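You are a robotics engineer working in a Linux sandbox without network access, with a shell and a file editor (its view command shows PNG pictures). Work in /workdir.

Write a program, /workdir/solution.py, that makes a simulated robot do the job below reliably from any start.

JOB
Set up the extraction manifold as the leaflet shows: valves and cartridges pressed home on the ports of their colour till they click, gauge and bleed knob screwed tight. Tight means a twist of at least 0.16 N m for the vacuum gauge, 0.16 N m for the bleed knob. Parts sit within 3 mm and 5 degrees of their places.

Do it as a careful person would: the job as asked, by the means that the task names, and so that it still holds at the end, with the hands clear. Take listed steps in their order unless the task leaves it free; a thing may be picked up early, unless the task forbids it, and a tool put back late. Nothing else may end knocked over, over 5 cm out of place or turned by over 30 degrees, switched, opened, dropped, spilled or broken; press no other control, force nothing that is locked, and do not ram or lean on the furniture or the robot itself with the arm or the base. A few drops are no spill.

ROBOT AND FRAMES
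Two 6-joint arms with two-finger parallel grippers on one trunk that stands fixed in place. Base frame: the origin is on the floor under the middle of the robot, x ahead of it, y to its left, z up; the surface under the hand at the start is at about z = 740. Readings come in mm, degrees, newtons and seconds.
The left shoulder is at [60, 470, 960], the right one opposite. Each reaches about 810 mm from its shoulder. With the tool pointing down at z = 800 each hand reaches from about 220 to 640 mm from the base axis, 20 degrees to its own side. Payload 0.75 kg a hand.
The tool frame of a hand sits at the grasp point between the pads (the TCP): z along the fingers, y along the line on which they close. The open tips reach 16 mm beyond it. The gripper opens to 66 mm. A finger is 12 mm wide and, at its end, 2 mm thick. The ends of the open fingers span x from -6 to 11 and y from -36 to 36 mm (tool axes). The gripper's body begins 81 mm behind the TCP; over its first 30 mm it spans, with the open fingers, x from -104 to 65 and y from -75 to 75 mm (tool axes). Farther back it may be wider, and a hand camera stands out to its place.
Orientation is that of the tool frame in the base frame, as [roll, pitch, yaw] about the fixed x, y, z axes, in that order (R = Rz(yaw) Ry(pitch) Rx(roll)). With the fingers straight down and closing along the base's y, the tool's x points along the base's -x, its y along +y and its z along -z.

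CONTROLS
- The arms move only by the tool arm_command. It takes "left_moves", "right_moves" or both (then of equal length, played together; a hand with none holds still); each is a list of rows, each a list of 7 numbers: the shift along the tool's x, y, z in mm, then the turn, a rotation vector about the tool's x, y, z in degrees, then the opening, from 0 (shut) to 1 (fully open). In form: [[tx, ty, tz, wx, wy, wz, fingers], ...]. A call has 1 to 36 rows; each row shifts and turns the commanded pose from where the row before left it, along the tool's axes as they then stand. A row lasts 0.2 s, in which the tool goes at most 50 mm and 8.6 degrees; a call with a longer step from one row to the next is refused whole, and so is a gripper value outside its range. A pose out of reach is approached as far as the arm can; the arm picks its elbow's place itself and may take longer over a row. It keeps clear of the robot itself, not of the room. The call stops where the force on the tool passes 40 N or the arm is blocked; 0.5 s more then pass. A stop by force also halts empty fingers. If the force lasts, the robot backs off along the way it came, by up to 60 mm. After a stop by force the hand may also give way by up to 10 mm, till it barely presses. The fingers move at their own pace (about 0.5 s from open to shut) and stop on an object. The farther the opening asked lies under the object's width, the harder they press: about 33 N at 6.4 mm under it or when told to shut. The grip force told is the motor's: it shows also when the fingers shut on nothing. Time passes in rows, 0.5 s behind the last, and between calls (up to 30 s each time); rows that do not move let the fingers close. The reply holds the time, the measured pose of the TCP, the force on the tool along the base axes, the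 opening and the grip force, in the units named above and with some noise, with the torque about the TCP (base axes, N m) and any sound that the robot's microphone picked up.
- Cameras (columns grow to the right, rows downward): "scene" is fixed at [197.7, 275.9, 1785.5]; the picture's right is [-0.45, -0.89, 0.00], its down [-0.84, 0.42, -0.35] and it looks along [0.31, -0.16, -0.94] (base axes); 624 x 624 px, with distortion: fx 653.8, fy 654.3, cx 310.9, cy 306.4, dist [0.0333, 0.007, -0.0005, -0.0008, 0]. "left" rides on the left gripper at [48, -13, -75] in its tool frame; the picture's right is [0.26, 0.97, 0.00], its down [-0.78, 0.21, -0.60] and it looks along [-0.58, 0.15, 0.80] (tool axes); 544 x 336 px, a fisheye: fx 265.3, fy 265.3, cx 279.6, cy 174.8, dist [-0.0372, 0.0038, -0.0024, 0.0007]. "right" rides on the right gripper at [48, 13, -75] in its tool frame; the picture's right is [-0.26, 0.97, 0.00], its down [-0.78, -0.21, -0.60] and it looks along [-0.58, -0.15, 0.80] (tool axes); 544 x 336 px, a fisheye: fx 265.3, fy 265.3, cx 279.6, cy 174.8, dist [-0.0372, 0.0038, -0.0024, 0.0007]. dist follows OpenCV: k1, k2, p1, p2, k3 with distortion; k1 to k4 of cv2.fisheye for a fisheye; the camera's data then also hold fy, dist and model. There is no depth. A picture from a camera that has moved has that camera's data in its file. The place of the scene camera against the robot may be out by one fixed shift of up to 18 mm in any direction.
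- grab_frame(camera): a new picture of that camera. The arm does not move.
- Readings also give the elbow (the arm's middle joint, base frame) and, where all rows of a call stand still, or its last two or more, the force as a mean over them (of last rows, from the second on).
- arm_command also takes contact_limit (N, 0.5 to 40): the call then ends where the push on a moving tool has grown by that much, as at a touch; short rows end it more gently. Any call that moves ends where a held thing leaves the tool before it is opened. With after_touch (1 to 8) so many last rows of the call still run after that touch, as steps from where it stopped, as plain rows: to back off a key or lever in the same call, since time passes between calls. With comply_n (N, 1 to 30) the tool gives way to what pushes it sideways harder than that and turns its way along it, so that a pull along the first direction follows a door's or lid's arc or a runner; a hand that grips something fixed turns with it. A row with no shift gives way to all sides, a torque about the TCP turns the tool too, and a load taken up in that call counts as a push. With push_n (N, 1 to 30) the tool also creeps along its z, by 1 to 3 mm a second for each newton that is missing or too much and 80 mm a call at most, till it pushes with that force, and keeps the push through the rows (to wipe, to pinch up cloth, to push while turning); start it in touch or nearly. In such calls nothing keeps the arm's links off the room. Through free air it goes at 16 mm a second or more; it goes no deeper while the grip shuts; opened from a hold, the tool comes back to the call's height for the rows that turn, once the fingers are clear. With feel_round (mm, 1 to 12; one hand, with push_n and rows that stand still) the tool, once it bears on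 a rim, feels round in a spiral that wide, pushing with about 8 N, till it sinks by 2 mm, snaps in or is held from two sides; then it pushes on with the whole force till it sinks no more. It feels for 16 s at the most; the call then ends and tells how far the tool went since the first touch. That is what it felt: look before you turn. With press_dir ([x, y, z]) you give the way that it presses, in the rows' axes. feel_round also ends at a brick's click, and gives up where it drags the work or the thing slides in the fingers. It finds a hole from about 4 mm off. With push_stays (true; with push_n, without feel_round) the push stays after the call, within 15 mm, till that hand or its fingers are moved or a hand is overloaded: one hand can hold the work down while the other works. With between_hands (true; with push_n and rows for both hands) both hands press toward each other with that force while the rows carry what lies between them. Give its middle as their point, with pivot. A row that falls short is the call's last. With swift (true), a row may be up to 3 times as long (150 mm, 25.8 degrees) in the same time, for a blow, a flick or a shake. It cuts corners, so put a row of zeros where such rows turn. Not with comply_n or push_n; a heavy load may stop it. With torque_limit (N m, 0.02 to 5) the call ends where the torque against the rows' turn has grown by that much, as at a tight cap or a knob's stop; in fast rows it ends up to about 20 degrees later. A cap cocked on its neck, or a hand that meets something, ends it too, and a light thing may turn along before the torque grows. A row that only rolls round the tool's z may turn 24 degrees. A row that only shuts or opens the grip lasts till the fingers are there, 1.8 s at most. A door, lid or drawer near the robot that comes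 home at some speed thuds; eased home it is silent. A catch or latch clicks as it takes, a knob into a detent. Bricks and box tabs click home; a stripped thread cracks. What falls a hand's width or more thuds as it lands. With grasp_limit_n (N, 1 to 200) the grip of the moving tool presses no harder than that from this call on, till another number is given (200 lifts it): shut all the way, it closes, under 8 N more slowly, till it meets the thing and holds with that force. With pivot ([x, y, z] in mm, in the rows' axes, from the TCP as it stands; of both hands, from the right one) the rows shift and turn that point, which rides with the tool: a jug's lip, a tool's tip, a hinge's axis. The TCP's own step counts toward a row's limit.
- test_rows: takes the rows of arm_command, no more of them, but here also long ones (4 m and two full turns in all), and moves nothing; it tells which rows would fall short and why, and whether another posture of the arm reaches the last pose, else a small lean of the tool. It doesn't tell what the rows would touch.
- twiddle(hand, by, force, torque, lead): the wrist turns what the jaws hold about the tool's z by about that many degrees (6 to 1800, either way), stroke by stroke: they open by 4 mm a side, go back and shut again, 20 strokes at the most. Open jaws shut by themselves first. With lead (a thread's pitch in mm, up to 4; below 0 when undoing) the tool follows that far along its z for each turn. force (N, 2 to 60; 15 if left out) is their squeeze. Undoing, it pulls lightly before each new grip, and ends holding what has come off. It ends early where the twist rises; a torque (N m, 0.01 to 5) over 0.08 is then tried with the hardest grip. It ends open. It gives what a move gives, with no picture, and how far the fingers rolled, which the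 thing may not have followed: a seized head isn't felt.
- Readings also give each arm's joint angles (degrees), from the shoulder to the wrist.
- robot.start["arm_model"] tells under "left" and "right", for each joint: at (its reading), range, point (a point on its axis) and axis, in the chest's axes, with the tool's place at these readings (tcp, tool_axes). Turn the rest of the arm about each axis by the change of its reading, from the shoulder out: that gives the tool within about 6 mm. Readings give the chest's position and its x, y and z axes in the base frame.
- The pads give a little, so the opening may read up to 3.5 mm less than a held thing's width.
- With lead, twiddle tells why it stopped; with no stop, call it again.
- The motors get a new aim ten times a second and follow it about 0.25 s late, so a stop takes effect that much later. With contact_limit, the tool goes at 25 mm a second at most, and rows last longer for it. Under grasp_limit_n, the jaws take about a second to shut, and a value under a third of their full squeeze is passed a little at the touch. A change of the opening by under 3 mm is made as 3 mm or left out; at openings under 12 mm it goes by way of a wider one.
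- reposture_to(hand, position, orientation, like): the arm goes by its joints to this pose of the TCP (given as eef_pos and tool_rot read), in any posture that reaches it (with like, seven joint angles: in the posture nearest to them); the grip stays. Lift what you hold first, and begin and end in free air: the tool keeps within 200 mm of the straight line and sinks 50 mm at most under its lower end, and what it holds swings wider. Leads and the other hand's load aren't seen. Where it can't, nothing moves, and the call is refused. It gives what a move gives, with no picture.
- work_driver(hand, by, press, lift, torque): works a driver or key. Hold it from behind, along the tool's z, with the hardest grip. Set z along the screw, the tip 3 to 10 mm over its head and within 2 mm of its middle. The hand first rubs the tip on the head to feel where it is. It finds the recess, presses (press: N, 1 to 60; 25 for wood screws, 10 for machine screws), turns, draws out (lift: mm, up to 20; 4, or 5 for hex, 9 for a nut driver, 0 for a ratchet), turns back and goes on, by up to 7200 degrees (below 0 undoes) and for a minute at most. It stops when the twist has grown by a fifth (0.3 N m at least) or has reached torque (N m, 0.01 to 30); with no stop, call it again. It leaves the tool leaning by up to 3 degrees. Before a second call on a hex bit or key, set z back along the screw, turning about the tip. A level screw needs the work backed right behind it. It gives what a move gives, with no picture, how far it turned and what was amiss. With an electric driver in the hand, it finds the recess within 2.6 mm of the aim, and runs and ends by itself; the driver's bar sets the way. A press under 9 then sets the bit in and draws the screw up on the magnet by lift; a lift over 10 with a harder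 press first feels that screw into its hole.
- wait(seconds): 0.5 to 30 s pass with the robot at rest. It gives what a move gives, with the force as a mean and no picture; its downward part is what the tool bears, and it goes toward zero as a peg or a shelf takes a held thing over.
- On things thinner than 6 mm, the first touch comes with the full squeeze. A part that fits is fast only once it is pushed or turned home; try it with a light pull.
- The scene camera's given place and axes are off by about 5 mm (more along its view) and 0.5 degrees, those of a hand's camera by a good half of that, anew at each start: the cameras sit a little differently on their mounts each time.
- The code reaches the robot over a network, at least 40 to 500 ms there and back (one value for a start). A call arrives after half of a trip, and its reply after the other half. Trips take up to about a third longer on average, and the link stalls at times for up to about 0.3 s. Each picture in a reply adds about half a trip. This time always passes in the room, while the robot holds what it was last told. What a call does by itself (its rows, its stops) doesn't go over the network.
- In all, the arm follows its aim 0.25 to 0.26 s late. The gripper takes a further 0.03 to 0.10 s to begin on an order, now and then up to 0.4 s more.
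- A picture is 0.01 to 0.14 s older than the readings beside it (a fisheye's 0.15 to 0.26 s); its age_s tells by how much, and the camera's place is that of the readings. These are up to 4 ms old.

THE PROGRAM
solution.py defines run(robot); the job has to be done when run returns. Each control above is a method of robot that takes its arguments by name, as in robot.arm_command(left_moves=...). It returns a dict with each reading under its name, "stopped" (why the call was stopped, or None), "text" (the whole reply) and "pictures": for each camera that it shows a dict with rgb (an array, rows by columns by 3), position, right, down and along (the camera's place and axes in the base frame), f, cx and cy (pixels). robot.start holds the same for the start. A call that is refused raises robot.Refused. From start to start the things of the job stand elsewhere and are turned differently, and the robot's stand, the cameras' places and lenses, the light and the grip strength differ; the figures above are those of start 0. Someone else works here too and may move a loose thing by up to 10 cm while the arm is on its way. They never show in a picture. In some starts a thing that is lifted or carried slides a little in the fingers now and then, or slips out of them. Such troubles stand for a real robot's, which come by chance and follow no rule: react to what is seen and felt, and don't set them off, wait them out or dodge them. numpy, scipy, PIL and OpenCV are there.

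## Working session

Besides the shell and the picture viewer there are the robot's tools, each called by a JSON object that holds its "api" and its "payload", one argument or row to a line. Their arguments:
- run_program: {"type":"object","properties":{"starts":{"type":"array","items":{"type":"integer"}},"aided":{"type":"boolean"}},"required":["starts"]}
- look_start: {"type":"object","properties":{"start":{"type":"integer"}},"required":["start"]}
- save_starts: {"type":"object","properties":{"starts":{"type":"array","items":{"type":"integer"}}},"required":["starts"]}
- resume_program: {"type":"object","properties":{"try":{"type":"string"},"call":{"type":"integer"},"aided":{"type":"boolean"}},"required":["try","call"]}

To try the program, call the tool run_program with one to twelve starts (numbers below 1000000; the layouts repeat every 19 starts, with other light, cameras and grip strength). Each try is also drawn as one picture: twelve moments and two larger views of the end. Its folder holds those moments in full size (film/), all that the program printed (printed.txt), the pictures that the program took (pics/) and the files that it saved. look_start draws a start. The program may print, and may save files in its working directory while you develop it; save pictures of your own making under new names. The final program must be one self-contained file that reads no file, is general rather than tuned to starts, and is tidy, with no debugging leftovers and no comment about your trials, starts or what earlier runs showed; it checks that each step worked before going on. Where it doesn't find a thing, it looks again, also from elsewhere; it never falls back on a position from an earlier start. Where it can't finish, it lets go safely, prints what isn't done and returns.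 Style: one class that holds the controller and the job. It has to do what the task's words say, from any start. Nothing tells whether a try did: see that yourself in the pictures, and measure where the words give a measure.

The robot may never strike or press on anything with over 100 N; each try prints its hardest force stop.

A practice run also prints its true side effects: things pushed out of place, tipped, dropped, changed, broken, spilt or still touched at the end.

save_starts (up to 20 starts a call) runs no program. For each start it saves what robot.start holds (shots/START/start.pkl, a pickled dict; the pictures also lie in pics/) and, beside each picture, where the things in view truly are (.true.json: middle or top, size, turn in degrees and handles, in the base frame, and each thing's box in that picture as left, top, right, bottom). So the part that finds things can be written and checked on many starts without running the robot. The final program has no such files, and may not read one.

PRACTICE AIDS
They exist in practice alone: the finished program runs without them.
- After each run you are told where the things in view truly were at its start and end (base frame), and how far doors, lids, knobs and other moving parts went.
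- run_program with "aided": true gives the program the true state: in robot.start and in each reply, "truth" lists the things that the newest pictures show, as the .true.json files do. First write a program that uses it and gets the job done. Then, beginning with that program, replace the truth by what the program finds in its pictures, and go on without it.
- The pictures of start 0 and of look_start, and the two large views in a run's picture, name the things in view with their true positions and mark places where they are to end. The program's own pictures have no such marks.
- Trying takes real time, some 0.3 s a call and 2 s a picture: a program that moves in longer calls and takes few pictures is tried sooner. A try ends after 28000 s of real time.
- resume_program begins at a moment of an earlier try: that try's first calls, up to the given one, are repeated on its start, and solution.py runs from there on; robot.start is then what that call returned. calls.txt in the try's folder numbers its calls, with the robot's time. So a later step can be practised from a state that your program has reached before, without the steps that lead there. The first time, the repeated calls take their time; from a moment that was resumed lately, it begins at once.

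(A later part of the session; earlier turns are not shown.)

```bash
cd /workdir && cat p_job.py p_run.py
```

```text
    # ------------------------------------------------------------ finding things

    def survey(self):
        for hand in HANDS:
            self.park(hand)
            for opening in (FULL_GAP, 30):
                self.set_fingers(hand, opening)
                self.sight_fingers(hand)
        view = self.snap("scene")
        self.first_scene = view["image"]
        for name in [name for name, hand in OWNERS.items() if not self.find(view, name, work_area(hand))]:
            self.seek(name)

    def seek(self, name):
        """Looks for a missing thing round its last place and then all over, with the scene camera and with a hand's."""
        hand = OWNERS.get(name) or ("left" if self.pose(name)[1, 3] > 0 else "right")
        for spots in ([self.pose(name)[:3, 3]] if name in self.nodes else [], work_area(hand)):
            for other in HANDS:
                self.park(other)
            if spots and self.find(self.snap("scene"), name, spots):
                if not is_toppled(self.pose(name)):
                    return
                spots = [self.pose(name)[:3, 3]]  # which way it lies shows only from near by
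            for spot, side in itertools.product(spots, (0, 35, -35) if len(spots) == 1 else (0,)):
                heading = self.bearing(hand, frame(spot))[0] + side
                self.travel(hand, tool_pose(carry(upright(spot, heading), (-120, 0, 210)), heading, 15), opening=FULL_GAP)
                if self.find(self.snap(hand), name, [spot]):
                    return
        raise Trouble(f"the {name} was not found")

    def look(self, hand, *names):
        """Measures things in a new picture of a hand's camera, the held one first. Gives those that were seen."""
        view, held, seen = self.snap(hand), self.held(hand), []
        if held:
            self.loosen(held, self.slip(held, 0.1, 0.15))
            if self.measure(view, held, leeway=self.slip(held, 2.0, 4.0)):
                seen.append(held)
        return seen + [name for name in names if self.measure(view, name, leeway=2 * PLAY)]

    def expect(self, hand, *names):
        """Looks, and objects unless one of the things is where it should be."""
        if not set(names) & set(self.look(hand, *names)):
            self.lost.add(names[0])
            raise Trouble(f"the {names[0]} is not where it was")

    # ------------------------------------------------------------ planning a hold

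    def places_without(self, name):
        return {other: self.pose(other) for other in self.things() if other != name}

    def room(self, goal, gaps, places):
        """The least distance from the hand, at each of its gaps, to the table and to the things at these places."""
        points = hand_points(gaps)
        distances = [carry(goal, points)[:, 2].min() - TABLE]
        for name, pose in places.items():
            if np.linalg.norm((pose - goal)[:3, 3]) < 330:
                to_thing, model = inverse(pose) @ goal, self.shapes[name]
                distances += [distance_to(model, carry(to_thing, points)), distance_to(HOUSING, carry(inverse(to_thing), tips_of(model)))]
        return min(distances)

    def rate_hold(self, hand, goal, lift, gaps, places):
        """How good a pose is for a hold: by the room round the hand, and by how easily the arm takes it up."""
        stretch = max(self.stretch(hand, goal), self.stretch(hand, shifted(goal, UP * lift)))
        bend = min(self.bend(hand, backed_off(goal, height)) for height in (0, 60, 120))
        askew = abs(self.bearing(hand, goal)[1])
        if stretch > REACH or bend < 11 or askew > 135 or goal[2, 2] > -0.4:
            return -100.0
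        room = self.room(goal, gaps, places)
        return min(room, 7) - 2 * max(1 - room, 0) - 0.02 * askew - 0.08 * max(stretch - EASY_REACH, 0) - 0.25 * max(22 - bend, 0)

    def plan(self, hand, name, mouth, depth):
        """Picks the hold with most room and least lean for taking a thing into a socket; a shallower one where it is cramped."""
        kind, source, target = kind_of(name), self.pose(name), shifted(mouth, -depth * UP)
        places = self.places_without(name)
        swing = (-WRING, 0, WRING) if self.is_plugged(name) else (0,)
        options = []
        for higher in range(0, kind["higher"] + 1, 5):
            hold = {**kind, "at": kind["at"] + higher, "spare": kind["spare"] - 0.3 * higher}
            gaps = hold["width"], hold["width"] + hold["spare"]
            for lean in range(kind["lean"], 62, 4):
                @functools.cache
                def taking(heading):
                    if any(abs(wrap(heading - barred)) < 12 for barred in self.barred.get(name, ())):
                        return -100.0
                    return min(self.rate_hold(hand, source @ pinch_pose(UP * hold["at"], heading - yaw_of(source) + more, lean),
                                              0 if more else 20, gaps, places) for more in swing)

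                @functools.cache
                def leaving(heading):
                    return self.rate_hold(hand, pinch_pose(carry(target, UP * hold["at"]), heading, lean),
                                          depth + hold["hover"], gaps, places)

                if name == "lid":
                    pairs = [(yaw_of(source) + side, yaw_of(target) + side) for side in (90, -90)]
                elif name == "rack":
                    pairs = [(heading + wrap(yaw_of(source) - yaw_of(target), 180), heading) for heading in range(-70, 71, 5)]
                else:
                    ahead = range(-85, 86, 5)
                    pairs = [(max(range(-180, 180, 5) if is_toppled(source) else ahead, key=taking), max(ahead, key=leaving))]
                options += [{**hold, "lean": lean, "from": first - yaw_of(source), "to": second, "ease": taking(first),
                             "score": taking(first) + leaving(second) - 0.08 * lean - 0.3 * higher} for first, second in pairs]
            best = max(options, key=lambda option: option["score"])
            if best["ease"] > 2:
                break
        if best["score"] < -25:
            raise Trouble(f"the {name} is out of reach")
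        return best

    def arc(self, hand, name):
        """The lean and the two headings between which the hand has room to turn a thing on its stud."""
        kind, places = kind_of(name), self.places_without(name)
        point = carry(self.pose("tank"), (*STUDS[name][:2], BLOCK_TOP + kind["at"]))
        options = []
        for lean in range(20, 45, 4):
            for first in range(0, 90, 5):
                last = first
                while last < first + 95 and self.has_room(hand, point, last, lean, kind["width"] + 7, places):
                    last += 5
                options.append((last - first - 0.3 * lean, lean, first, last - 5))
        return max(options)[1:]

    def has_room(self, hand, point, heading, lean, gap, places):
        goal = pinch_pose(point, heading, lean)
        return self.stretch(hand, goal) < EASY_REACH + 15 and self.bend(hand, goal) > 15 and self.room(goal, (gap,), places) > 2.5

    # ------------------------------------------------------------ picking up and putting down

    def is_plugged(self, name):
        return self.marks(name)[0] == "lid" and name != "lid"

    def marks(self, name):
        """What to measure in order to know where a thing is."""
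        parent = self.nodes[name]["parent"]
        if parent in ("stand", "tray"):
            return [parent]
        if parent == "lid" or parent and "valve" in parent:
            return ["lid", name]
        return [name] if parent is None or name == "lid" else ["tank", name]

    def pick(self, hand, name, hold):
        """Takes a thing and notes where it would be put back: on a parent, at a pose, with marks to measure."""
        marks, plugged = self.marks(name), self.is_plugged(name)

        def goal():
            return self.pose(name) @ pinch_pose(UP * hold["at"], hold["from"], hold["lean"])

        above = carry(self.pose(name), tips_of(self.shapes[name]))[:, 2].max() - carry(goal(), PINCH)[2] + 14
        self.travel(hand, backed_off(goal(), above + 70), opening=FULL_GAP)
        self.expect(hand, *marks)
        self.glide(hand, self.drawn_in(hand, backed_off(goal(), above + 25)), pace=15)
        self.expect(hand, *marks)
        self.glide(hand, self.drawn_in(hand, backed_off(goal(), above), REACH + 8), pace=15, opening=hold["width"] + hold["spare"])
        self.expect(hand, *marks)
        self.glide(hand, goal(), pace=8)
        self.look(hand, *marks)
        if np.linalg.norm(self.settle(hand, goal(), within=1.0, tries=3)) > 7:
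            self.barred.setdefault(name, []).append(hold["from"] + yaw_of(self.pose(name)))
            raise Trouble(f"the hand does not get to the {name}")
        self.trim(hand, goal(), within=0.6, tries=4)
        self.set_fingers(hand, 0, grasp_limit_n=200)
        if abs(self.gap(hand) - hold["width"] + 1.2) > 3:
            self.lost.add(marks[0])
            raise Trouble(f"the {name} is not in the fingers")
        mouth = shifted(self.pose(name), UP * hold["entry"])
        self.holds[hand] = {**hold, "home": (self.nodes[name]["parent"], self.nodes[name]["local"], marks)}
        self.hand_to(name, hand, doubt([0.5, 0.5, 0.3], [0.5, 0.5, 1.5]))
        self.look(hand)
        if plugged:
            self.wring_out(hand, mouth)
        self.rise(hand, 20)
        self.look(hand)

    def wring_out(self, hand, mouth):
        """Draws a part out of a port by turning it to and fro; a plain pull would lift the lid."""
        start, angle = self.pose(hand), 0
        for attempt in range(4):
            poses = []
            for turn_to in (WRING, -WRING, WRING, -WRING, 0):
                poses += [twisted(start, np.r_[0, 0, 7 + attempt, 0, 0, np.radians(between)], mouth[:3, 3])
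                          for between in np.linspace(angle, turn_to, 2 + abs(turn_to - angle) // 7)[1:]]
                angle = turn_to
            self.follow(hand, poses)
            self.loosen("lid", PLAY)
            if self.pose(self.held(hand))[2, 3] > mouth[2, 3] + 2 and self.measure(self.snap(hand), "lid", 0.72):
                return
        raise Trouble(f"the {self.held(hand)} does not come out of its port")

    def fetch(self, hand, name, base, mouth, depth):
        """Takes a thing in hand, so held that it can go that deep into a socket of a base thing."""
        if self.held(hand) != name:
            self.park(OTHER[hand])
            for _ in range(3 if kind_of(name)["stands"] else 1):
                if is_toppled(self.pose(name)):
                    self.stand_up(hand, name)
            hold = self.plan(hand, name, self.pose(base) @ frame(mouth), depth)
            if base == "tank":
                self.rehearse(hand, hold, mouth)
            self.pick(hand, name, hold)

    def bare_spot(self, hand, name):
        """The place on a hand's side of the table that is farthest from the other things."""
        def room(spot):
            return min(distance_to(self.shapes[other], carry(inverse(pose), [spot])) for other, pose in self.places_without(name).items())

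        return max((np.array([x, SIDE[hand] * y, TABLE]) for x in range(380, 630, 40) for y in range(100, 340, 40)), key=room)

    def stand_up(self, hand, name):
        """Takes a toppled thing to a bare spot. If it can't be stood there, it is laid with its top toward the arm."""
        kind, source, spot, places = kind_of(name), self.pose(name), self.bare_spot(hand, name), self.places_without(name)
        gaps, back = (kind["width"], kind["width"] + kind["spare"]), unit(self.arms[hand]["chain"]["shoulder"] - spot)
        rests = topples(name, self.shapes[name])[:2] + [np.eye(4)] * kind["stands"]
        targets = [upright(spot, yaw) @ rest for rest in rests for yaw in range(0, 360, 15)]
        grips = [(self.rate_hold(hand, source @ pinch_pose(UP * kind["at"], side, lean), 20, gaps, places) - 0.04 * abs(lean - 20), side, lean)
                 for side in range(0, 360, 10) for lean in range(-28, 200, 8)]
        score, side, lean, target = max(
            ((ease + self.rate_hold(hand, target @ pinch_pose(UP * kind["at"], side, lean), 20, gaps, places)
              + (5 * (back + UP) @ target[:3, 2] if is_toppled(target) else 14), side, lean, target)
             for ease, side, lean in sorted(grips)[-50:] for target in targets), key=lambda option: option[0])
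        if score < -25:
            raise Trouble(f"the {name} lies out of reach")
        self.pick(hand, name, {**kind, "from": side, "lean": lean, "to": self.bearing(hand, target)[0]})
        goal = target @ inverse(self.nodes[name]["local"])
        self.travel(hand, backed_off(goal, 50))
        self.glide(hand, shifted(goal, 8 * UP), shifted(goal, -2 * UP), pace=6)
        self.let_go(hand, None)
        if not self.spot(hand, name, []):
            self.lose(name)
            raise Trouble(f"the {name} did not stay where it was put")

    def rehearse(self, hand, hold, mouth):
        """Measures the tank with the empty hand from where the held thing will hide it."""
        for back, rise in ((70, 40), (35, 0), (0, 0)):
            point = carry(self.pose("tank"), mouth) + UP * (hold["at"] + hold["hover"] + rise)
            goal = pinch_pose(point, hold["to"], hold["lean"])
            self.travel(hand, shifted(goal, -back * unit(goal[:3, 2] * [1, 1, 0])), opening=FULL_GAP)
            (self.expect if rise else self.look)(hand, "tank")

    def goal_for(self, hand, base, at):
        """The tool's pose at which the held thing is at a place on a base; a round thing is turned to suit the hold."""
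        name, target = self.held(hand), self.pose(base) @ frame(at)
        back = inverse(self.nodes[name]["local"])
        off = self.holds[hand]["to"] - heading_of(target @ back)
        return target @ upright((0, 0, 0), {"lid": 0, "rack": 180 * np.rint(off / 180)}.get(name, off)) @ back

    def place_on(self, name, base):
        return carry(inverse(self.pose(base)), self.pose(name)[:3, 3])

    def set_in(self, hand, base, mouth, marks):
        """Brings the held thing over a socket and sinks it in lightly, as deep as it needs to be guided."""
        name, hold = self.held(hand), self.holds[hand]

        def goal(height, aside=(0, 0, 0)):
            return shifted(self.goal_for(hand, base, mouth), UP * height + aside)

        def height():
            return self.place_on(name, base)[2] - mouth[2]

        clear = max(TABLE + RIM + 12 - carry(self.pose(base), mouth)[2], 0) if "rack" in marks else 0
        self.travel(hand, backed_off(goal(hold["hover"] + clear), 60))
        self.look(hand, *marks)
        for hover in sorted({hold["hover"] + clear, hold["hover"]}, reverse=True):
            self.glide(hand, self.drawn_in(hand, goal(hover), REACH + 8), pace=12)
            self.look(hand, *marks)
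        for ahead, across in ((0, 0), (-1, 0), (1, 0), (0, 1), (0, -1), (-2, 0), (2, 0), (-3, 0), (3, 0)):
            aside = carry(upright((0, 0, 0), hold["to"]), (1.2 * ahead, 1.2 * across, 0))
            self.glide(hand, goal(5, aside), pace=4)
            self.look(hand, *marks)
            foot = self.nodes[name]["local"][:3, 3]
            self.creep(hand, foot, carry(goal(2, aside), foot) - carry(self.pose(hand), foot))
            self.trim(hand, goal(2, aside), foot, within=0.45)
            for _ in range(5):
                before = height()
                by = (carry(goal(0, aside), foot) - carry(self.pose(hand), foot)) * (0.7 if before > 0 else 0.3)
                self.creep(hand, foot, np.append(by[:2], -2.5 if before > 0.5 else -4.0))
                if height() < -hold["entry"] or before - height() < 0.4 and before < 1.5:
                    break
            for push in range(3, hold["push"] + 1, 2):
                if height() > -hold["entry"]:
                    self.press(hand, self.goal_for(hand, base, self.place_on(name, base) - 0.5 * UP), push)
            self.look(hand, *marks)
            if height() < -0.75 * hold["entry"] and np.linalg.norm((self.place_on(name, base) - mouth)[:2]) < 6:
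                return
        raise Trouble(f"the {name} does not go into its place")

    def lower(self, hand, base, seat):
        """Lets the held thing down its guide until it rests on its seat."""
        name = self.held(hand)
        for height in (40, 12, 3, -3):
            if self.place_on(name, base)[2] > seat[2] + height + 2:
                aim = np.append(self.place_on(name, base)[:2] + np.array(seat[:2]), 2 * seat[2] + 2 * height) / 2
                self.glide(hand, self.goal_for(hand, base, aim), pace=6)

    def let_go(self, hand, base):
        name, hold = self.held(hand), self.holds[hand]
        self.press(hand, self.pose(hand), 0)
        self.hand_to(name, base, doubt(0.8, 1.5))
        self.loosen("lid" if self.is_plugged(name) else base or name, PLAY)
        self.set_fingers(hand, hold["width"] + hold["spare"])
        self.withdraw(hand, slant=self.is_plugged(name))

    def withdraw(self, hand, slant=False):
        start = self.pose(hand)
        self.glide(hand, self.drawn_in(hand, shifted(start, -55 * start[:3, 2] if slant else 45 * UP)), pace=8)
        self.glide(hand, self.drawn_in(hand, backed_off(start, 100)), opening=FULL_GAP)

    def put_back(self, hand):
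        """Returns the held thing to where it was taken from; if that fails, the next call finds it a bare spot."""
        name, hold = self.held(hand), self.holds[hand]
        base, local, marks = hold["home"]
        self.add("home", base, upright(local[:3, 3], yaw_of(local)), doubt(0.1, 0.1))
        hold["to"] = hold["from"] + yaw_of(self.pose("home"))
        if base:
            hold["home"] = None, upright(self.bare_spot(hand, name), yaw_of(self.pose("home"))), []
            self.set_in(hand, "home", UP * GUIDES.get(base, TIP), [mark for mark in marks if mark != name])
        else:
            self.travel(hand, backed_off(self.goal_for(hand, "home", (0, 0, 0)), 70))
        self.lower(hand, "home", np.zeros(3))
        self.let_go(hand, base)

    def spot(self, hand, name, marks, fall=0.0):
        """Measures a thing that was put down, from other sides too if it is not seen at once. It may have stuck in its fall."""
        heading = heading_of(self.pose(hand))
        for side in (0, 25, -25):
            if side:
                top = carry(self.pose(name), UP * height_of(self.shapes[name]))
                self.travel(hand, backed_off(pinch_pose(top, heading + side, 28), 100))
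            view = self.snap(hand)
            for mark in marks:
                self.measure(view, mark, leeway=2 * PLAY)
            if self.measure(view, name, 0.55, leeway=doubt([2.0, 2.0, max(2.0, fall / 2)], 2.0)):
                return True
        return False

    def check(self, hand, name, base, seat, marks):
        """Objects unless a thing that was let go over its seat is seen to stand upright on it."""
        local = self.nodes[name]["local"]
        self.add(name, base, upright(seat, 180 * np.rint(yaw_of(local) / 180)), doubt([1.2, 1.2, 0.3], [0.5, 0.5, 0.8]))
        if not self.spot(hand, name, marks, local[2, 3] - seat[2]):
            self.unsure.append(f"the {name} could not be seen in its place")
        local = self.nodes[name]["local"]
        miss = local[:3, 3] - seat
        if np.linalg.norm(miss[:2]) > 5 or miss[2] > 3 or np.linalg.norm(local[:2, 2]) > np.radians(6):
            raise Trouble(f"the {name} does not sit right")

    # ------------------------------------------------------------ the leaflet's steps

    def put(self, name, base, seat, depth):
        """Stands a thing on a seat that lies so deep in its guide."""
        hand, mouth, marks = "left", seat + depth * UP, ["tank", base][:1 + (base != "tank")]
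        self.fetch(hand, name, base, mouth, depth)
        self.set_in(hand, base, mouth, marks)
        self.lower(hand, base, seat)
        self.let_go(hand, base)
        self.check(hand, name, base, seat, marks)

    def screw(self, name):
        """Sets the knob or gauge on its stud and turns it, stroke by stroke, till it stands against the slipping pads."""
        hand, kind, mouth = "right", kind_of(name), np.append(STUDS[name][:2], THREAD_TOP)
        if self.nodes[name]["parent"] != "tank":
            self.fetch(hand, name, "tank", mouth, kind["entry"])
            self.set_in(hand, "tank", mouth, ["tank"])
            self.press(hand, self.pose(hand), 0)
            self.hand_to(name, "tank", doubt([0.5, 0.5, 1.5], 1.0))
        lean, last, first = self.arc(hand, name)
        gap, origin = kind["width"] + 7, self.pose(name)[:3, 3]

        def at(heading):
            """Aims a little toward where the stud was at first, so that the strokes don't walk the tank away."""
            place = self.pose(name)[:3, 3]
            return pinch_pose(place + ((origin - place) * [0.5, 0.5, 0]).clip(-2, 2) + UP * kind["at"], heading, lean)

        def sweep(a, b):
            return [at(heading) for heading in np.linspace(a, b, 2 + int(abs(b - a) / 7.4))[1:]]

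        def stroke(squeeze, span):
            """Goes back open and turns forward. Gives the twist that the arm feels at the end."""
            back = sweep(heading_of(self.pose(hand)), last + span)
            stopped = self.follow(hand, [gap, *back, None, 0, *sweep(last + span, last)], relax=False, grasp_limit_n=squeeze)
            return [] if stopped else [self.now[hand + "_wrist_torque"][2]]

        def height():
            self.loosen("tank", doubt([0.4, 0.4, 0], [0, 0, 0.25]))
            self.loosen(name, doubt([0.1, 0.1, 0.8], 0.2))
            if not any(name in self.look(hand, "tank", name) for _ in range(2)):
                self.clear(hand)
                if not self.spot(hand, name, ["tank"]):
                    self.lose(name)
                raise Trouble(f"the {name} is not seen on its stud")
            return self.place_on(name, "tank")[2] - THREAD_FOOT

        self.set_fingers(hand, gap)
        if np.linalg.norm(carry(self.pose(hand), PINCH) - carry(at(last), PINCH)) > 30:
            self.travel(hand, backed_off(at(last), 70))
            self.expect(hand, "tank")
            self.glide(hand, at(last), pace=8)
        self.follow(hand, sweep(heading_of(self.pose(hand)), first))
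        left, running = height(), []
        for _ in range(int(950 / (first - last))):
            before = left
            running += sum((stroke(12, first - last) for _ in range(4)), [])
            left = height()
            print(name, round(left, 1), np.round(running[-4:], 2).tolist(), self.true(name))
            if before < 1.2:
                break
        if left > 2.5:
            raise Trouble(f"the {name} does not run down its thread")
        twists = []
        for count in range(1, 25):
            twists += stroke(SQUEEZE[name], min(first - last, 40))
            if len(twists) > 2 and np.median(twists[-3:]) - np.median(running[:10]) > TIGHT:
                break
            if count % 4 == 0:
                height()
        else:
            self.unsure.append(f"the {name} could not be felt to be tight")
        print(name, "firm", np.round(twists - np.median(running[:10]), 2).tolist(), self.true(name))
        self.set_fingers(hand, gap)
        self.loosen("tank", PLAY)
        self.withdraw(hand)
        self.look(hand, "tank")

    def plug(self, name):
        """Presses a valve or cartridge home; one that the right hand can't take there, it leaves in the blue port for the left."""
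        colour, part = name.split()

        def socket(colour):
            return ("lid", np.array([PORTS[colour], 0, LID_TOP])) if part == "valve" else (colour + " valve", VALVE_TOP * UP)

        hand = "left" if PORTS[colour] < 0 else "right"
        if hand == "left" and self.held(hand) != name and not self.is_plugged(name):
            base, mouth = socket("blue")
            self.fetch("right", name, base, mouth, TIP)
            self.set_in("right", base, mouth, ["lid"])
            self.let_go("right", base)
            self.spot("right", name, ["lid"])
        base, mouth = socket(colour)
        self.fetch(hand, name, base, mouth, TIP)
        clicks = self.clicks
        self.set_in(hand, base, mouth, ["lid"])
        for _ in range(2):
            foot, aside = self.place_on(name, base), np.zeros(3)
            for push in range(11, 38, 3):
                if self.clicks > clicks:
                    break
                goal = self.goal_for(hand, base, (*foot[:2], self.place_on(name, base)[2] - 1))
                self.press(hand, goal, push, aside)
                aside = (aside + 0.6 * (carry(goal, PINCH) - carry(self.pose(hand), PINCH)) * [1, 1, 0]).clip(-2, 2)
                print("push", push, self.now[hand + "_contact_force"], self.place_on(name, base) - mouth, aside)
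            if self.clicks > clicks:
                self.let_go(hand, base)
                self.add(name, base, frame(mouth - TIP * UP), doubt(0.2, 0.3))
                return
            self.press(hand, self.pose(hand), 0)
            self.look(hand, "lid")
            self.glide(hand, self.goal_for(hand, base, (*mouth[:2], self.place_on(name, base)[2] + 2)), pace=4)
        self.let_go(hand, base)
        self.spot(hand, name, ["lid"])
        raise Trouble(f"the {name} did not click")

    def steps(self):
        """What the leaflet asks for, in its order: a description and how to do it."""
        steps = [("rack into the tank", self.put, "rack", "tank", FLOOR * UP, RIM - FLOOR)]
        for number, x in enumerate(sorted(PORTS.values(), reverse=True)):
            steps.append((f"vial {number + 1} into the rack", self.put_vial, f"vial {number + 1}", x))
        steps += [(f"{name} screwed tight", self.screw, name) for name in ("knob", "gauge")]
        steps.append(("lid onto the tank", self.put, "lid", "tank", (RIM - LID_LIP) * UP, LID_LIP))
        return steps + [(f"{colour} {part} pressed home", self.plug, f"{colour} {part}")
                        for part in ("valve", "cartridge") for colour in ("yellow", "red", "green", "blue")]

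    def put_vial(self, name, x):
        along = np.sign((inverse(self.pose("tank")) @ self.pose("rack"))[0, 0])
        self.put(name, "rack", np.array([x * along, 0, HOLE_FLOOR]), RACK_TOP - 1.5 - HOLE_FLOOR)

    def clear(self, hand):
        """Takes a hand up from whatever it is at."""
        if self.pose(hand)[2, 3] < TABLE + 240:
            if not self.held(hand):
                self.set_fingers(hand, min(self.gap(hand) + 8, FULL_GAP))
            self.glide(hand, self.drawn_in(hand, shifted(self.pose(hand), 60 * UP)), pace=8)

    def recover(self, afresh):
        """After trouble: takes the hands clear, looks for what is missing, and for a fresh start puts back what they hold."""
        for hand in HANDS:
            self.clear(hand)
        for name in sorted(self.lost):
            self.seek(name)
            self.lost.remove(name)
        for hand in HANDS:
            if afresh and self.held(hand):
                self.put_back(hand)

    def attempt(self, action, *arguments):
        """Does a step, with several tries. Tells whether it worked."""
        for count in range(TRIES):
            try:
                if count:
                    self.recover(afresh=count % 2 == 0)
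                action(*arguments)
                return True
            except (Trouble, self.robot.Refused) as trouble:
                print(f"Trouble: {trouble}.")
        return False

    def leave(self):
        """Puts back what is still held and takes the hands away."""
        self.lost.clear()
        for hand in HANDS:
            self.clear(hand)
            if self.held(hand):
                self.put_back(hand)
            self.park(hand)

    def work(self):
        steps = [("finding the parts", self.survey), *self.steps()]
        while steps and self.attempt(*steps[0][1:]):
            print(f"Done: {steps.pop(0)[0]}.")
        self.attempt(self.leave)
        for remark in self.unsure:
            print(f"Not confirmed: {remark}.")
        print("Not done: " + "; ".join(step[0] for step in steps) + "." if steps else "The manifold is set up.")


def run(robot):
    ManifoldJob(robot).work()
```

```bash
cd /workdir && cat p_core.py p_move.py
```

```text
# ---------------------------------------------------------------- the controller and the job

HANDS = ("left", "right")
SIDE = {"left": 1, "right": -1}
OTHER = {"left": "right", "right": "left"}
REACH, EASY_REACH = 586.0, 552.0  # from shoulder to wrist
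GIVE = np.array([0, 0.23, 0.15, 0.4, 0.4, 0])  # degrees that a joint yields to 1 N m
TIGHT = 0.16  # N m
SQUEEZE = {"knob": 200, "gauge": 25}  # grips at which the pads slip at about twice that twist
TRIES = 5
WRING = 25  # degrees to each side by which a part is turned out of a port
PLAY = doubt([1.0, 1.0, 0.05], [0.03, 0.03, 0.4])  # how far a touch may jog a thing that stands


def work_area(hand):
    """The middles of the patches of table that a hand can reach."""
    return [np.array([x, SIDE[hand] * y, TABLE]) for y in (165, 495, -165) for x in (370, 700) if x + y > 100 and x - y < 800]


class Trouble(Exception):
    """A step did not go as planned."""


class ManifoldJob:
    """Keeps one estimate of arms, cameras and things, moves the arms by it and does the leaflet's steps."""

    def __init__(self, robot):
        self.robot, self.now = robot, robot.start
        self.shapes, self.packed = kit()
        self.nodes, self.spread, self.arms = {}, np.zeros((0, 0)), {}
        self.holds, self.barred, self.lost, self.unsure, self.clicks = {}, {}, set(), [], 0
        self.first_scene = None
        chest = frame(self.now["chest position"], square_up(np.transpose(self.now["chest axes"])))
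        for hand in HANDS:
            chain = make_chain(self.now["arm_model"][hand], chest)
            read = self.read_pose(hand)
            given = inverse(read) @ make_view(self.now["pictures"][hand])["pose"]
            self.arms[hand] = {"chain": chain, "joints": chain["at"], "seen at": chain["at"], "given": given,
                               "command": shifted(read, 5 * UP), "bias": np.zeros(6), "opening": 1.0, "offsets": np.zeros(6),
                               "sums": 0.1 * np.eye(3, 4), "slot": self.new_slot(np.diag(np.radians([0.9, 0.7, 0.9, 2.3, 2, 2.3]) ** 2))}
            about = lever(frame(chain["shoulder"]), np.eye(4))
            self.add(hand + " base", None, np.eye(4), about @ doubt(2.5, 0.3) @ about.T)
            self.add(hand, hand + " base", np.eye(4), doubt(0.8, 0.25))
            self.add(hand + " camera", hand, given, doubt(3.2, 0.3))
        self.add("scene camera", None, make_view(self.now["pictures"]["scene"])["pose"], doubt(10, 0.5))
        self.take_in(self.now)

    # ------------------------------------------------------------ the estimate: a tree of poses with one covariance

    def new_slot(self, spread):
        size = len(self.spread)
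        self.spread = np.pad(self.spread, (0, 6))
        self.spread[size:, size:] = spread
        return slice(size, size + 6)

    def add(self, name, parent, local, spread):
        """Puts a thing at a pose on its parent, forgetting what was known about it."""
        slot = self.nodes[name]["slot"] if name in self.nodes else self.new_slot(spread)
        self.spread[slot], self.spread[:, slot] = 0, 0
        self.spread[slot, slot] = spread
        self.nodes[name] = {"parent": parent, "local": local, "slot": slot}

    def loosen(self, name, spread):
        slot = self.nodes[name]["slot"]
        self.spread[slot, slot] += spread

    def trace(self, name):
        """A node's pose, and its twist for each error in the estimate."""
        if name is None:
            return np.eye(4), np.zeros((6, len(self.spread)))
        node = self.nodes[name]
        pose, rates = self.trace(node["parent"])
        if name in self.arms:
            arm = self.arms[name]
            link, joint_rates = forward(arm["chain"], arm["joints"] + arm["offsets"])
            rates = lever(pose, pose @ link) @ rates
            rates[:, arm["slot"]] += spin(pose) @ joint_rates
            pose = pose @ link
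        rates = lever(pose, pose @ node["local"]) @ rates
        pose = pose @ node["local"]
        rates[:, node["slot"]] += spin(pose)
        return pose, rates

    def pose(self, name):
        return self.trace(name)[0]

    def relation(self, name, other):
        """Both poses, and the twist of the first against the other for each error in the estimate."""
        (pose, rates), (base, base_rates) = self.trace(name), self.trace(other)
        return pose, base, rates - lever(base, pose) @ base_rates

    def hand_to(self, name, parent, spread):
        """From now on the thing rides with another parent."""
        pose, base, link = self.relation(name, parent)
        node, change = self.nodes[name], np.eye(len(self.spread))
        change[node["slot"]] = spin(pose).T @ link
        self.spread = change @ self.spread @ change.T
        node["parent"], node["local"] = parent, inverse(base) @ pose
        self.loosen(name, spread)

    def lose(self, name):
        self.hand_to(name, None, doubt(30, 10))
        self.lost.add(name)

    def correct(self, change):
        for node in self.nodes.values():
            node["local"] = nudged(node["local"], change[node["slot"]])
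        for arm in self.arms.values():
            arm["offsets"] = arm["offsets"] + change[arm["slot"]]

    def children(self, parent):
        return [name for name, node in self.nodes.items() if node["parent"] == parent and name in self.shapes]

    def things(self):
        return [name for name in self.nodes if name in self.shapes]

    def held(self, hand):
        return next(iter(self.children(hand)), None)

    # ------------------------------------------------------------ looking

    def tool_at(self, hand, view):
        """The tool's reading at a picture's moment. The camera's given place has a fixed shift, learnt as the hand turns."""
        arm, read = self.arms[hand], self.read_pose(hand)
        tool = view["pose"] @ inverse(arm["given"])
        rates = np.eye(3) - read[:3, :3] @ arm["chain"]["tool"][:3, :3].T
        arm["sums"] = arm["sums"] + rates.T @ np.c_[rates, view["pose"][:3, 3] - carry(read, arm["given"][:3, 3])]
        return shifted(tool, -rates @ np.linalg.solve(arm["sums"][:, :3], arm["sums"][:, 3]))

    def snap(self, camera):
        """A new picture, with the fingers masked and the arm's joints brought up to its moment."""
        view = make_view(self.robot.grab_frame(camera=camera)["pictures"][camera])
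        view["camera"] = camera + " camera"
        if camera in self.arms:
            arm, slot = self.arms[camera], self.nodes[camera]["slot"]
            arm["joints"] = backward(arm["chain"], self.tool_at(camera, view), arm["joints"])
            keep = 0.97 * np.exp(-np.linalg.norm(arm["joints"] - arm["seen at"]) / np.radians(60))
            arm["seen at"] = arm["joints"]
            self.nodes[camera]["local"] = blend(np.eye(4), self.nodes[camera]["local"], keep)
            self.spread[slot] *= keep
            self.spread[:, slot] *= keep
            self.loosen(camera, (1 - keep ** 2) * doubt(0.8, 0.25))
            view["free"] = view["lens"] = lit_area(view["rgb"])
            to_camera = inverse(self.nodes[view["camera"]]["local"])
            for side, piece in itertools.product((1, -1), FINGER):
                blank_out(view, carry(to_camera, finger_points(hull_points(piece, 20), side, self.gap(camera))))
                blank_out(view, carry(to_camera, finger_points(piece, side, self.gap(camera))))
        return view

    def outline(self, view, name):
        """The edges of a thing, and of what is packed in it, that nothing hides from the view's camera."""
        inside = [child for child in self.children(name) if name in ("stand", "tray")]
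        model = joined(self.shapes[name], [(self.shapes[child], self.nodes[child]["local"][:3, 3]) for child in inside])
        pose, eye = self.pose(name), self.pose(view["camera"])[:3, 3]
        table = visible_edges(model, carry(inverse(pose), eye))
        for other in self.things():
            if other != name and other not in inside:
                back = inverse(self.pose(other))
                table = table[~hidden(self.shapes[other], carry(back, eye), carry(back @ pose, table[:, :3]))]
        return shape([table])

    def measure(self, view, name, least=0.6, model=None, leeway=None):
        """Fits a thing's outline in a view and, if enough of it is found, corrects the estimate.

        The leeway is how far it may have moved unnoticed; it is granted if that fits clearly better."""
        model = model or self.outline(view, name)
        pose, view["pose"], link = self.relation(name, view["camera"])
        prior = link @ self.spread @ link.T + (doubt(0.08, 0.04) if view["fisheye"] else doubt(1.0, 0.2))
        found = locate(view, model, pose, prior)
        if leeway is not None and (found is None or found["share"] < 0.97 or found["surprise"] > 15):
            wide = prior + spin(pose) @ leeway @ spin(pose).T
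            moved = locate(view, model, pose, wide)
            if moved and moved["share"] >= least and (found is None or merit(moved, 1.0) > 1.1 * merit(found, 1.0) + 3):
                self.loosen(name, leeway)
                found, prior = moved, wide
        if found is None or found["share"] < least or found["count"] < 14 or found["surprise"] > 45:
            return False
        gain = self.spread @ link.T @ np.linalg.inv(prior)
        seen = inverse(view["pose"]) @ found["pose"]
        for _ in range(3 if view["fisheye"] else 1):
            self.correct(gain @ gap_between(self.pose(name), self.pose(view["camera"]) @ seen))
        self.spread -= gain @ (prior - found["doubt"]) @ gain.T
        self.spread = (self.spread + self.spread.T) / 2
        return True

    def slip(self, name, shift, turn_degrees):
        """The doubt of a held thing that may have slid and pivoted between the pads."""
        local = self.nodes[name]["local"]
        closing = np.array([0.0, 1.0, 0.0])
        pads = frame(PINCH, square_up(np.stack([np.cross(closing, local[:3, 2]), closing, local[:3, 2]], 1)))
        rates = spin(local).T @ lever(pads, local) @ spin(pads)
        return rates @ doubt(shift * np.array([0.4, 0.1, 1]), turn_degrees * np.array([0.5, 1, 0.5])) @ rates.T

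    def sight_fingers(self, hand):
        """Finds where the hand's camera truly sits, from the fingers in its picture."""
        view = self.snap(hand)
        view["free"] = view["lens"]
        return self.measure(view, hand, 0.8, finger_outline(self.gap(hand)))

    def find(self, view, name, spots):
        """Searches a picture for a thing, within 165 mm of each of the spots. A small one may have toppled since it was seen."""
        view["pose"] = self.pose(view["camera"])
        root = "tank" if self.nodes.get(name, {}).get("parent") else name
        level, eye = TABLE if root == name else self.pose(name)[2, 3], view["pose"][:3, 3]
        flat, pitch = (plumb_view(view, (*spots[0][:2], level)), 55) if view["fisheye"] else (dict(view), 110)
        model = joined(self.shapes[name], [(self.shapes[part], at) for part, (holder, at) in self.packed.items()
                                           if holder == name and self.nodes.get(part, {"parent": name})["parent"] == name])
        rests = [(np.eye(4), [0] if name not in SLABS else range(-180, 180 if name in ("tank", "tray", "lid") else 0, 5))]
        if name not in SLABS and root == name and name in self.nodes:
            rests += [(rest, range(0, 360, 15)) for rest in topples(name, model)]
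            if not view["fisheye"]:
                flat["free"] = changes(self.first_scene, view["image"])
            for other in set(self.things()) - self.lost - {name, *map(self.held, HANDS)}:
                for corners in solid_corners(self.shapes[other]):
                    blank_out(flat, carry(inverse(flat["pose"]) @ self.pose(other), corners))
        steps, finds = np.arange(-110, 111, pitch), []
        places = [(spot[0] + x, spot[1] + y, level) for spot in spots for x in steps for y in steps]
        for rest, yaws in rests:
            ranked = search(flat, model, [upright(place, yaw) @ rest for place in places for yaw in yaws],
                            0.8 * pitch * flat["f"][0] / (eye[2] - level))
            fits = [fit(flat, model, guess, doubt([60, 60, 8], [0.5, 0.5, 6]), guess, shift) for _, guess, shift in ranked[:12]]
            finds += [{**one, "rest": rest} for one in fits if one]
        found = best_fit(finds)
        if found is None or found["share"] < 0.55:
            return False
        at = (found["pose"] @ inverse(found["rest"]))[:3, 3]
        pose = upright(eye + (at - eye) * (level - eye[2]) / (at[2] - eye[2]), yaw_of(found["pose"])) @ found["rest"]
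        if root != name:
            pose = pose @ inverse(self.pose(name)) @ self.pose(root)
        loose = doubt([20, 20, 0.3], [1.5, 1.5, 12] if is_toppled(pose) else [0.1, 0.1, 4])
        self.add(root, None, pose, spin(pose).T @ loose @ spin(pose))
        for part, (holder, at) in self.packed.items():
            if holder == name and part not in self.nodes:
                self.add(part, name, frame(at), doubt([0.3, 0.3, 0.1], 0.4))
        return self.measure(view, name, 0.5)

    # ------------------------------------------------------------ readings

    def read_pose(self, hand):
        return frame(self.now[hand + "_eef_pos"], Rotation.from_euler("xyz", self.now[hand + "_tool_rot"], degrees=True).as_matrix())

    def gap(self, hand):
        return self.now[hand + "_finger_gap"]

    def take_in(self, reply):
        self.now = reply
        self.clicks += "heard: snap" in reply.get("text", "")
        for hand, arm in self.arms.items():
            arm["joints"] = backward(arm["chain"], self.read_pose(hand), np.radians(reply[hand + "_joint angles"])[arm["chain"]["real"]])

    # ------------------------------------------------------------ moving (poses are true ones, as far as they are known)

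    def joints_for(self, hand, goal, near=None):
        """The joint readings at which the tool is at the goal."""
        arm = self.arms[hand]
        local = inverse(self.pose(hand + " base")) @ goal @ inverse(self.nodes[hand]["local"])
        return backward(arm["chain"], local, (arm["joints"] if near is None else near) + arm["offsets"]) - arm["offsets"]

    def outreach(self, hand, goal):
        """The way from the shoulder to where the wrist would be."""
        chain = self.arms[hand]["chain"]
        return carry(goal, chain["wrist"]) - carry(self.nodes[hand + " base"]["local"], chain["shoulder"])

    def stretch(self, hand, goal):
        return np.linalg.norm(self.outreach(hand, goal))

    def bend(self, hand, goal):
        """How many degrees the tool would be off the forearm's line, or off the side where the wrist flips."""
        out, (upper, fore) = self.outreach(hand, goal), self.arms[hand]["chain"]["links"]
        far, ahead = np.linalg.norm(out), unit(out * [1, 1, 0])
        slope = np.arcsin(out[2] / far) - np.arccos(min((far ** 2 + fore ** 2 - upper ** 2) / (2 * far * fore), 1))
        under = goal[:3, 2] @ (np.sin(slope) * ahead - np.cos(slope) * UP)
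        aside = abs(goal[:3, 2] @ np.cross(UP, ahead))
        return np.degrees(np.arcsin(min(np.hypot(under, aside) if under > 0 else max(aside + 0.3 * under, 0), 1)))

    def bearing(self, hand, goal):
        """The heading from the shoulder to the tool, and by how much the tool's own heading differs from it."""
        way = goal[:3, 3] - self.arms[hand]["chain"]["shoulder"]
        ahead = np.degrees(np.arctan2(way[1], way[0]))
        return ahead, wrap(heading_of(goal) - ahead)

    def drawn_in(self, hand, goal, reach=REACH):
        """The goal, moved level toward the shoulder as far as needed to reach it."""
        out = self.outreach(hand, goal)
        spare = np.sqrt(max(reach ** 2 - out[2] ** 2, 0)) - np.linalg.norm(out[:2])
        return shifted(goal, min(spare, 0) * np.append(unit(out[:2]), 0))

    def slack(self, hand, joints, push=0.0):
        """How far each joint sags from its aim while the tool pushes down so hard, and how far friction makes it trail."""
        chain = self.arms[hand]["chain"]
        pose, rates = forward(chain, joints)
        wrist, body, tip = (-(lever(pose, pose @ frame(point)) @ rates)[2] for point in (chain["wrist"], (0, 0, -100), PINCH))
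        load = 0.00981 * (0.7 * wrist + 0.9 * body)
        load[1] += 0.00981 * (wrist[1] - wrist[2])
        weight = kind_of(self.held(hand))["weight"] if self.held(hand) else 0.0
        return (np.radians(load * [0, 0.12, 0.05, 0, 0, 0] + 0.001 * GIVE * (weight - push) * tip),
                np.radians([0.17, 0.57 + 0.05 * abs(load[1]), 0.9 - 0.11 * abs(load[2]), 0.1, 0.2, 0.2]))

    def aim(self, hand):
        """Where the motors are told to be; a stop leaves them an offset that bears the arm's weight."""
        arm = self.arms[hand]
        return backward(arm["chain"], arm["command"], arm["joints"]) + arm["bias"]

    def send(self, hand, steps, **options):
        """Plays a row for each step: an aim for the joints, a new opening in mm, or None to hold still."""
        arm, rows = self.arms[hand], []
        for step in steps:
            if np.isscalar(step):
                arm["opening"] = float(np.clip(step / FULL_GAP, 0, 1))
            start = arm["command"]
            goal = forward(arm["chain"], step - arm["bias"])[0] if np.ndim(step) else start
            twist = gap_between(start, goal)
            count = int(max(np.linalg.norm(twist[:3]) / 48, np.linalg.norm(twist[3:]) / np.radians(8.5))) + 1
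            for share in np.arange(1, count + 1) / count:
                part = inverse(arm["command"]) @ blend(start, goal, share)
                row = np.round(np.r_[part[:3, 3], np.degrees(turn_of(part))], 4)
                rows.append([*row.tolist(), arm["opening"]])
                arm["command"] = nudged(arm["command"], np.r_[row[:3], np.radians(row[3:])])
        for first in range(0, len(rows), 36):
            self.take_in(self.robot.arm_command(**{hand + "_moves": rows[first:first + 36]}, **options))
            stopped = self.now["stopped"] or ("out of reach" if "out of reach" in self.now["text"] else None)
            if stopped:
                arm["command"], arm["bias"] = self.read_pose(hand), -self.slack(hand, arm["joints"])[0]
            name = self.held(hand)
            if name and self.gap(hand) < kind_of(name)["width"] - 7:
                self.lose(name)
                raise Trouble(f"the {name} slipped out of the fingers")
            if stopped:
                return stopped
        return None

    def follow(self, hand, steps, relax=True, **options):
        """Like send, but through poses, with sag and friction made up for. Learns from what the end misses by."""
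        arm = self.arms[hand]
        joints, aims, resting = arm["joints"], [], True
        for step in steps:
            if not np.ndim(step):
                aims.append(step)
                resting = True
                continue
            before, joints = joints, self.joints_for(hand, step, joints)
            sag, drag = self.slack(hand, joints)
            push = drag * np.clip((joints - before) / np.radians(0.04), -1, 1)
            if resting and len(steps) > 1:
                aims.append(before - sag + push)
            aims.append(joints - sag + push)
            resting = False
        stopped = self.send(hand, aims + [None, None, joints - sag][:3 if relax else 1], **options)
        if not stopped:
            believed = backward(arm["chain"], arm["command"], arm["joints"])
            arm["command"] = forward(arm["chain"], believed + 0.4 * np.clip(arm["joints"] - joints, -0.02, 0.02))[0]
        return stopped

    def glide(self, hand, *goals, pace=30.0, opening=None, **options):
        """Takes the wrist along straight lines to the goals, easing in and out."""
        wrist, poses = frame(self.arms[hand]["chain"]["wrist"]), []
        for start, goal in zip([self.pose(hand), *goals], goals):
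            twist = gap_between(start, goal)
            count = int(1.4 * max(np.linalg.norm(twist[:3]), 280 * np.linalg.norm(twist[3:])) / pace) + 1
            shares = (1 - np.cos(np.pi * np.arange(1, count + 1) / count)) / 2
            shares = 0.75 * shares + 0.25 * np.arange(1, count + 1) / count
            poses += [blend(start @ wrist, goal @ wrist, share) @ inverse(wrist) for share in shares]
        return self.follow(hand, poses if opening is None else [opening, *poses], **options)

    def settle(self, hand, goal, point=PINCH, within=0.5, tries=6):
        """Corrects the tool until a point on it is where the goal has it. Gives what it still misses by."""
        for attempt in range(tries + 1):
            miss = carry(goal, point) - carry(self.pose(hand), point)
            if attempt == tries or np.linalg.norm(miss * [1, 1, 0.4]) < within or self.glide(hand, goal, pace=8):
                break
        return miss

    def swung(self, hand, aim, point, by):
        """The aim with a point on the tool swung sideways round the wrist, whose joints have little friction."""
        chain = self.arms[hand]["chain"]
        pose = forward(chain, aim)[0]
        wrist = carry(pose, chain["wrist"])
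        out = carry(pose, point) - wrist
        swing = np.cross(out, by - UP * (by @ out) / out[2]) / (out @ out)
        return backward(chain, twisted(pose, np.r_[0, 0, 0, swing], wrist), aim)

    def creep(self, hand, point, by):
        """Moves a point on the tool a few mm by shoulder and wrist alone; the elbow's friction would spoil it."""
        arm, aim = self.arms[hand], self.aim(hand)
        if by[2]:
            pose, rates = forward(arm["chain"], arm["joints"])
            way = (lever(pose, pose @ frame(point)) @ rates)[:3, 1]
            sag, drag = self.slack(hand, arm["joints"])
            aim[1] = arm["joints"][1] + by[2] / way[2] - sag[1] + drag[1] * np.sign(by[2] / way[2])
            by = by - way * by[2] / way[2]
        aim = self.swung(hand, aim, point, by)
        roll = np.radians([0, 0, 0, 0, 0, 2])  # small steps are only followed while some joint is on the move
        return self.send(hand, [aim + roll, aim - roll, aim])

    def trim(self, hand, goal, point=PINCH, within=0.5, tries=6):
        """Nudges the tool sideways until a point on it is over where the goal has it."""
        for attempt in range(tries + 1):
            miss = (carry(goal, point) - carry(self.pose(hand), point)) * [1, 1, 0]
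            if attempt == tries or np.linalg.norm(miss) < within:
                return np.linalg.norm(miss)
            self.creep(hand, point, 0.8 * miss)

    def press(self, hand, goal, push, aside=np.zeros(3)):
        """Leans down on what keeps the tool from the goal, with all joints loaded so that the push is straight."""
        joints = self.joints_for(hand, goal)
        sag, drag = self.slack(hand, joints, push)
        aim = joints - sag + drag * np.clip((self.slack(hand, joints)[0] - sag) / np.radians(0.1), -1, 1)
        return self.send(hand, [*np.linspace(self.aim(hand), self.swung(hand, aim, PINCH, aside), 5)[1:], None])

    def rise(self, hand, height):
        """Lifts the tool. A stretched arm moves its shoulder and then its elbow: together, their friction reads as a blow."""
        start, arm = self.pose(hand), self.arms[hand]
        if self.stretch(hand, start) < EASY_REACH + 12:
            return self.glide(hand, shifted(start, UP * height), pace=8)
        joints, aims = arm["joints"], []
        for shoulder, elbow in ((-6.0 - height / 11, -0.2), (0.2, 11.0)):
            change = np.radians([0, shoulder, elbow, 0, -shoulder - elbow, 0])
            for share in np.linspace(0, 1, 10):
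                sag, drag = self.slack(hand, joints + share * change)
                aims.append(joints + share * change - sag + 0.7 * drag * np.sign(change))
            joints = joints + change
        return self.send(hand, aims + [None, joints - sag])

    def set_fingers(self, hand, opening, **options):
        self.send(hand, [opening], **options)

    def route(self, hand, goal):
        """The poses through which the hand, and what it holds, goes over everything on the table."""
        start, held = self.pose(hand), self.held(hand)
        top = max([TABLE + RIM] + [self.pose(name)[2, 3] + height_of(self.shapes[name]) for name in self.things() if name != held])
        level = top + 30 + (start[2, 3] - self.pose(held)[2, 3] if held else 20)
        ends = [shifted(pose, UP * max(level - pose[2, 3], 0)) for pose in (start, goal)]
        ways = [self.drawn_in(hand, end, EASY_REACH) for end, pose in zip(ends, (start, goal)) if pose[2, 3] < level - 5]
        if np.linalg.norm((goal - start)[:2, 3]) < 50:
            ways = []
        headings = [sum(self.bearing(hand, end)) for end in ends]
        if np.ptp(headings) > 160 or min(self.bend(hand, blend(*ends, share)) for share in np.linspace(0.1, 0.9, 9)) < 10:
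            middle = tool_pose(blend(*ends, 0.5)[:3, 3], np.mean(headings), 0)
            ways = [self.drawn_in(hand, pose) for pose in (ends[0], middle, ends[1])]
        return [*ways, self.drawn_in(hand, goal)]

    def travel(self, hand, goal, **options):
        """Goes to a pose in free air; more slowly with a heavy load, or after a stop."""
        heavy = self.held(hand) and kind_of(self.held(hand))["weight"] > 3
        for pace in (12, 8, 6) if heavy else (30, 12, 6):
            if not self.glide(hand, *self.route(hand, goal), pace=pace, **options):
                return
        raise Trouble(f"the {hand} arm was stopped on its way")

    def park(self, hand):
        shoulder = self.arms[hand]["chain"]["shoulder"]
        heading = SIDE[hand] * 70
        goal = upright(shoulder, heading) @ tool_pose((200, 0, 70), 0, 0)
        if np.linalg.norm((goal - self.pose(hand))[:3, 3]) > 40:
            self.travel(hand, tool_pose(shoulder + [230, 0, 70], 0, 0))
            self.glide(hand, goal, pace=45)
```

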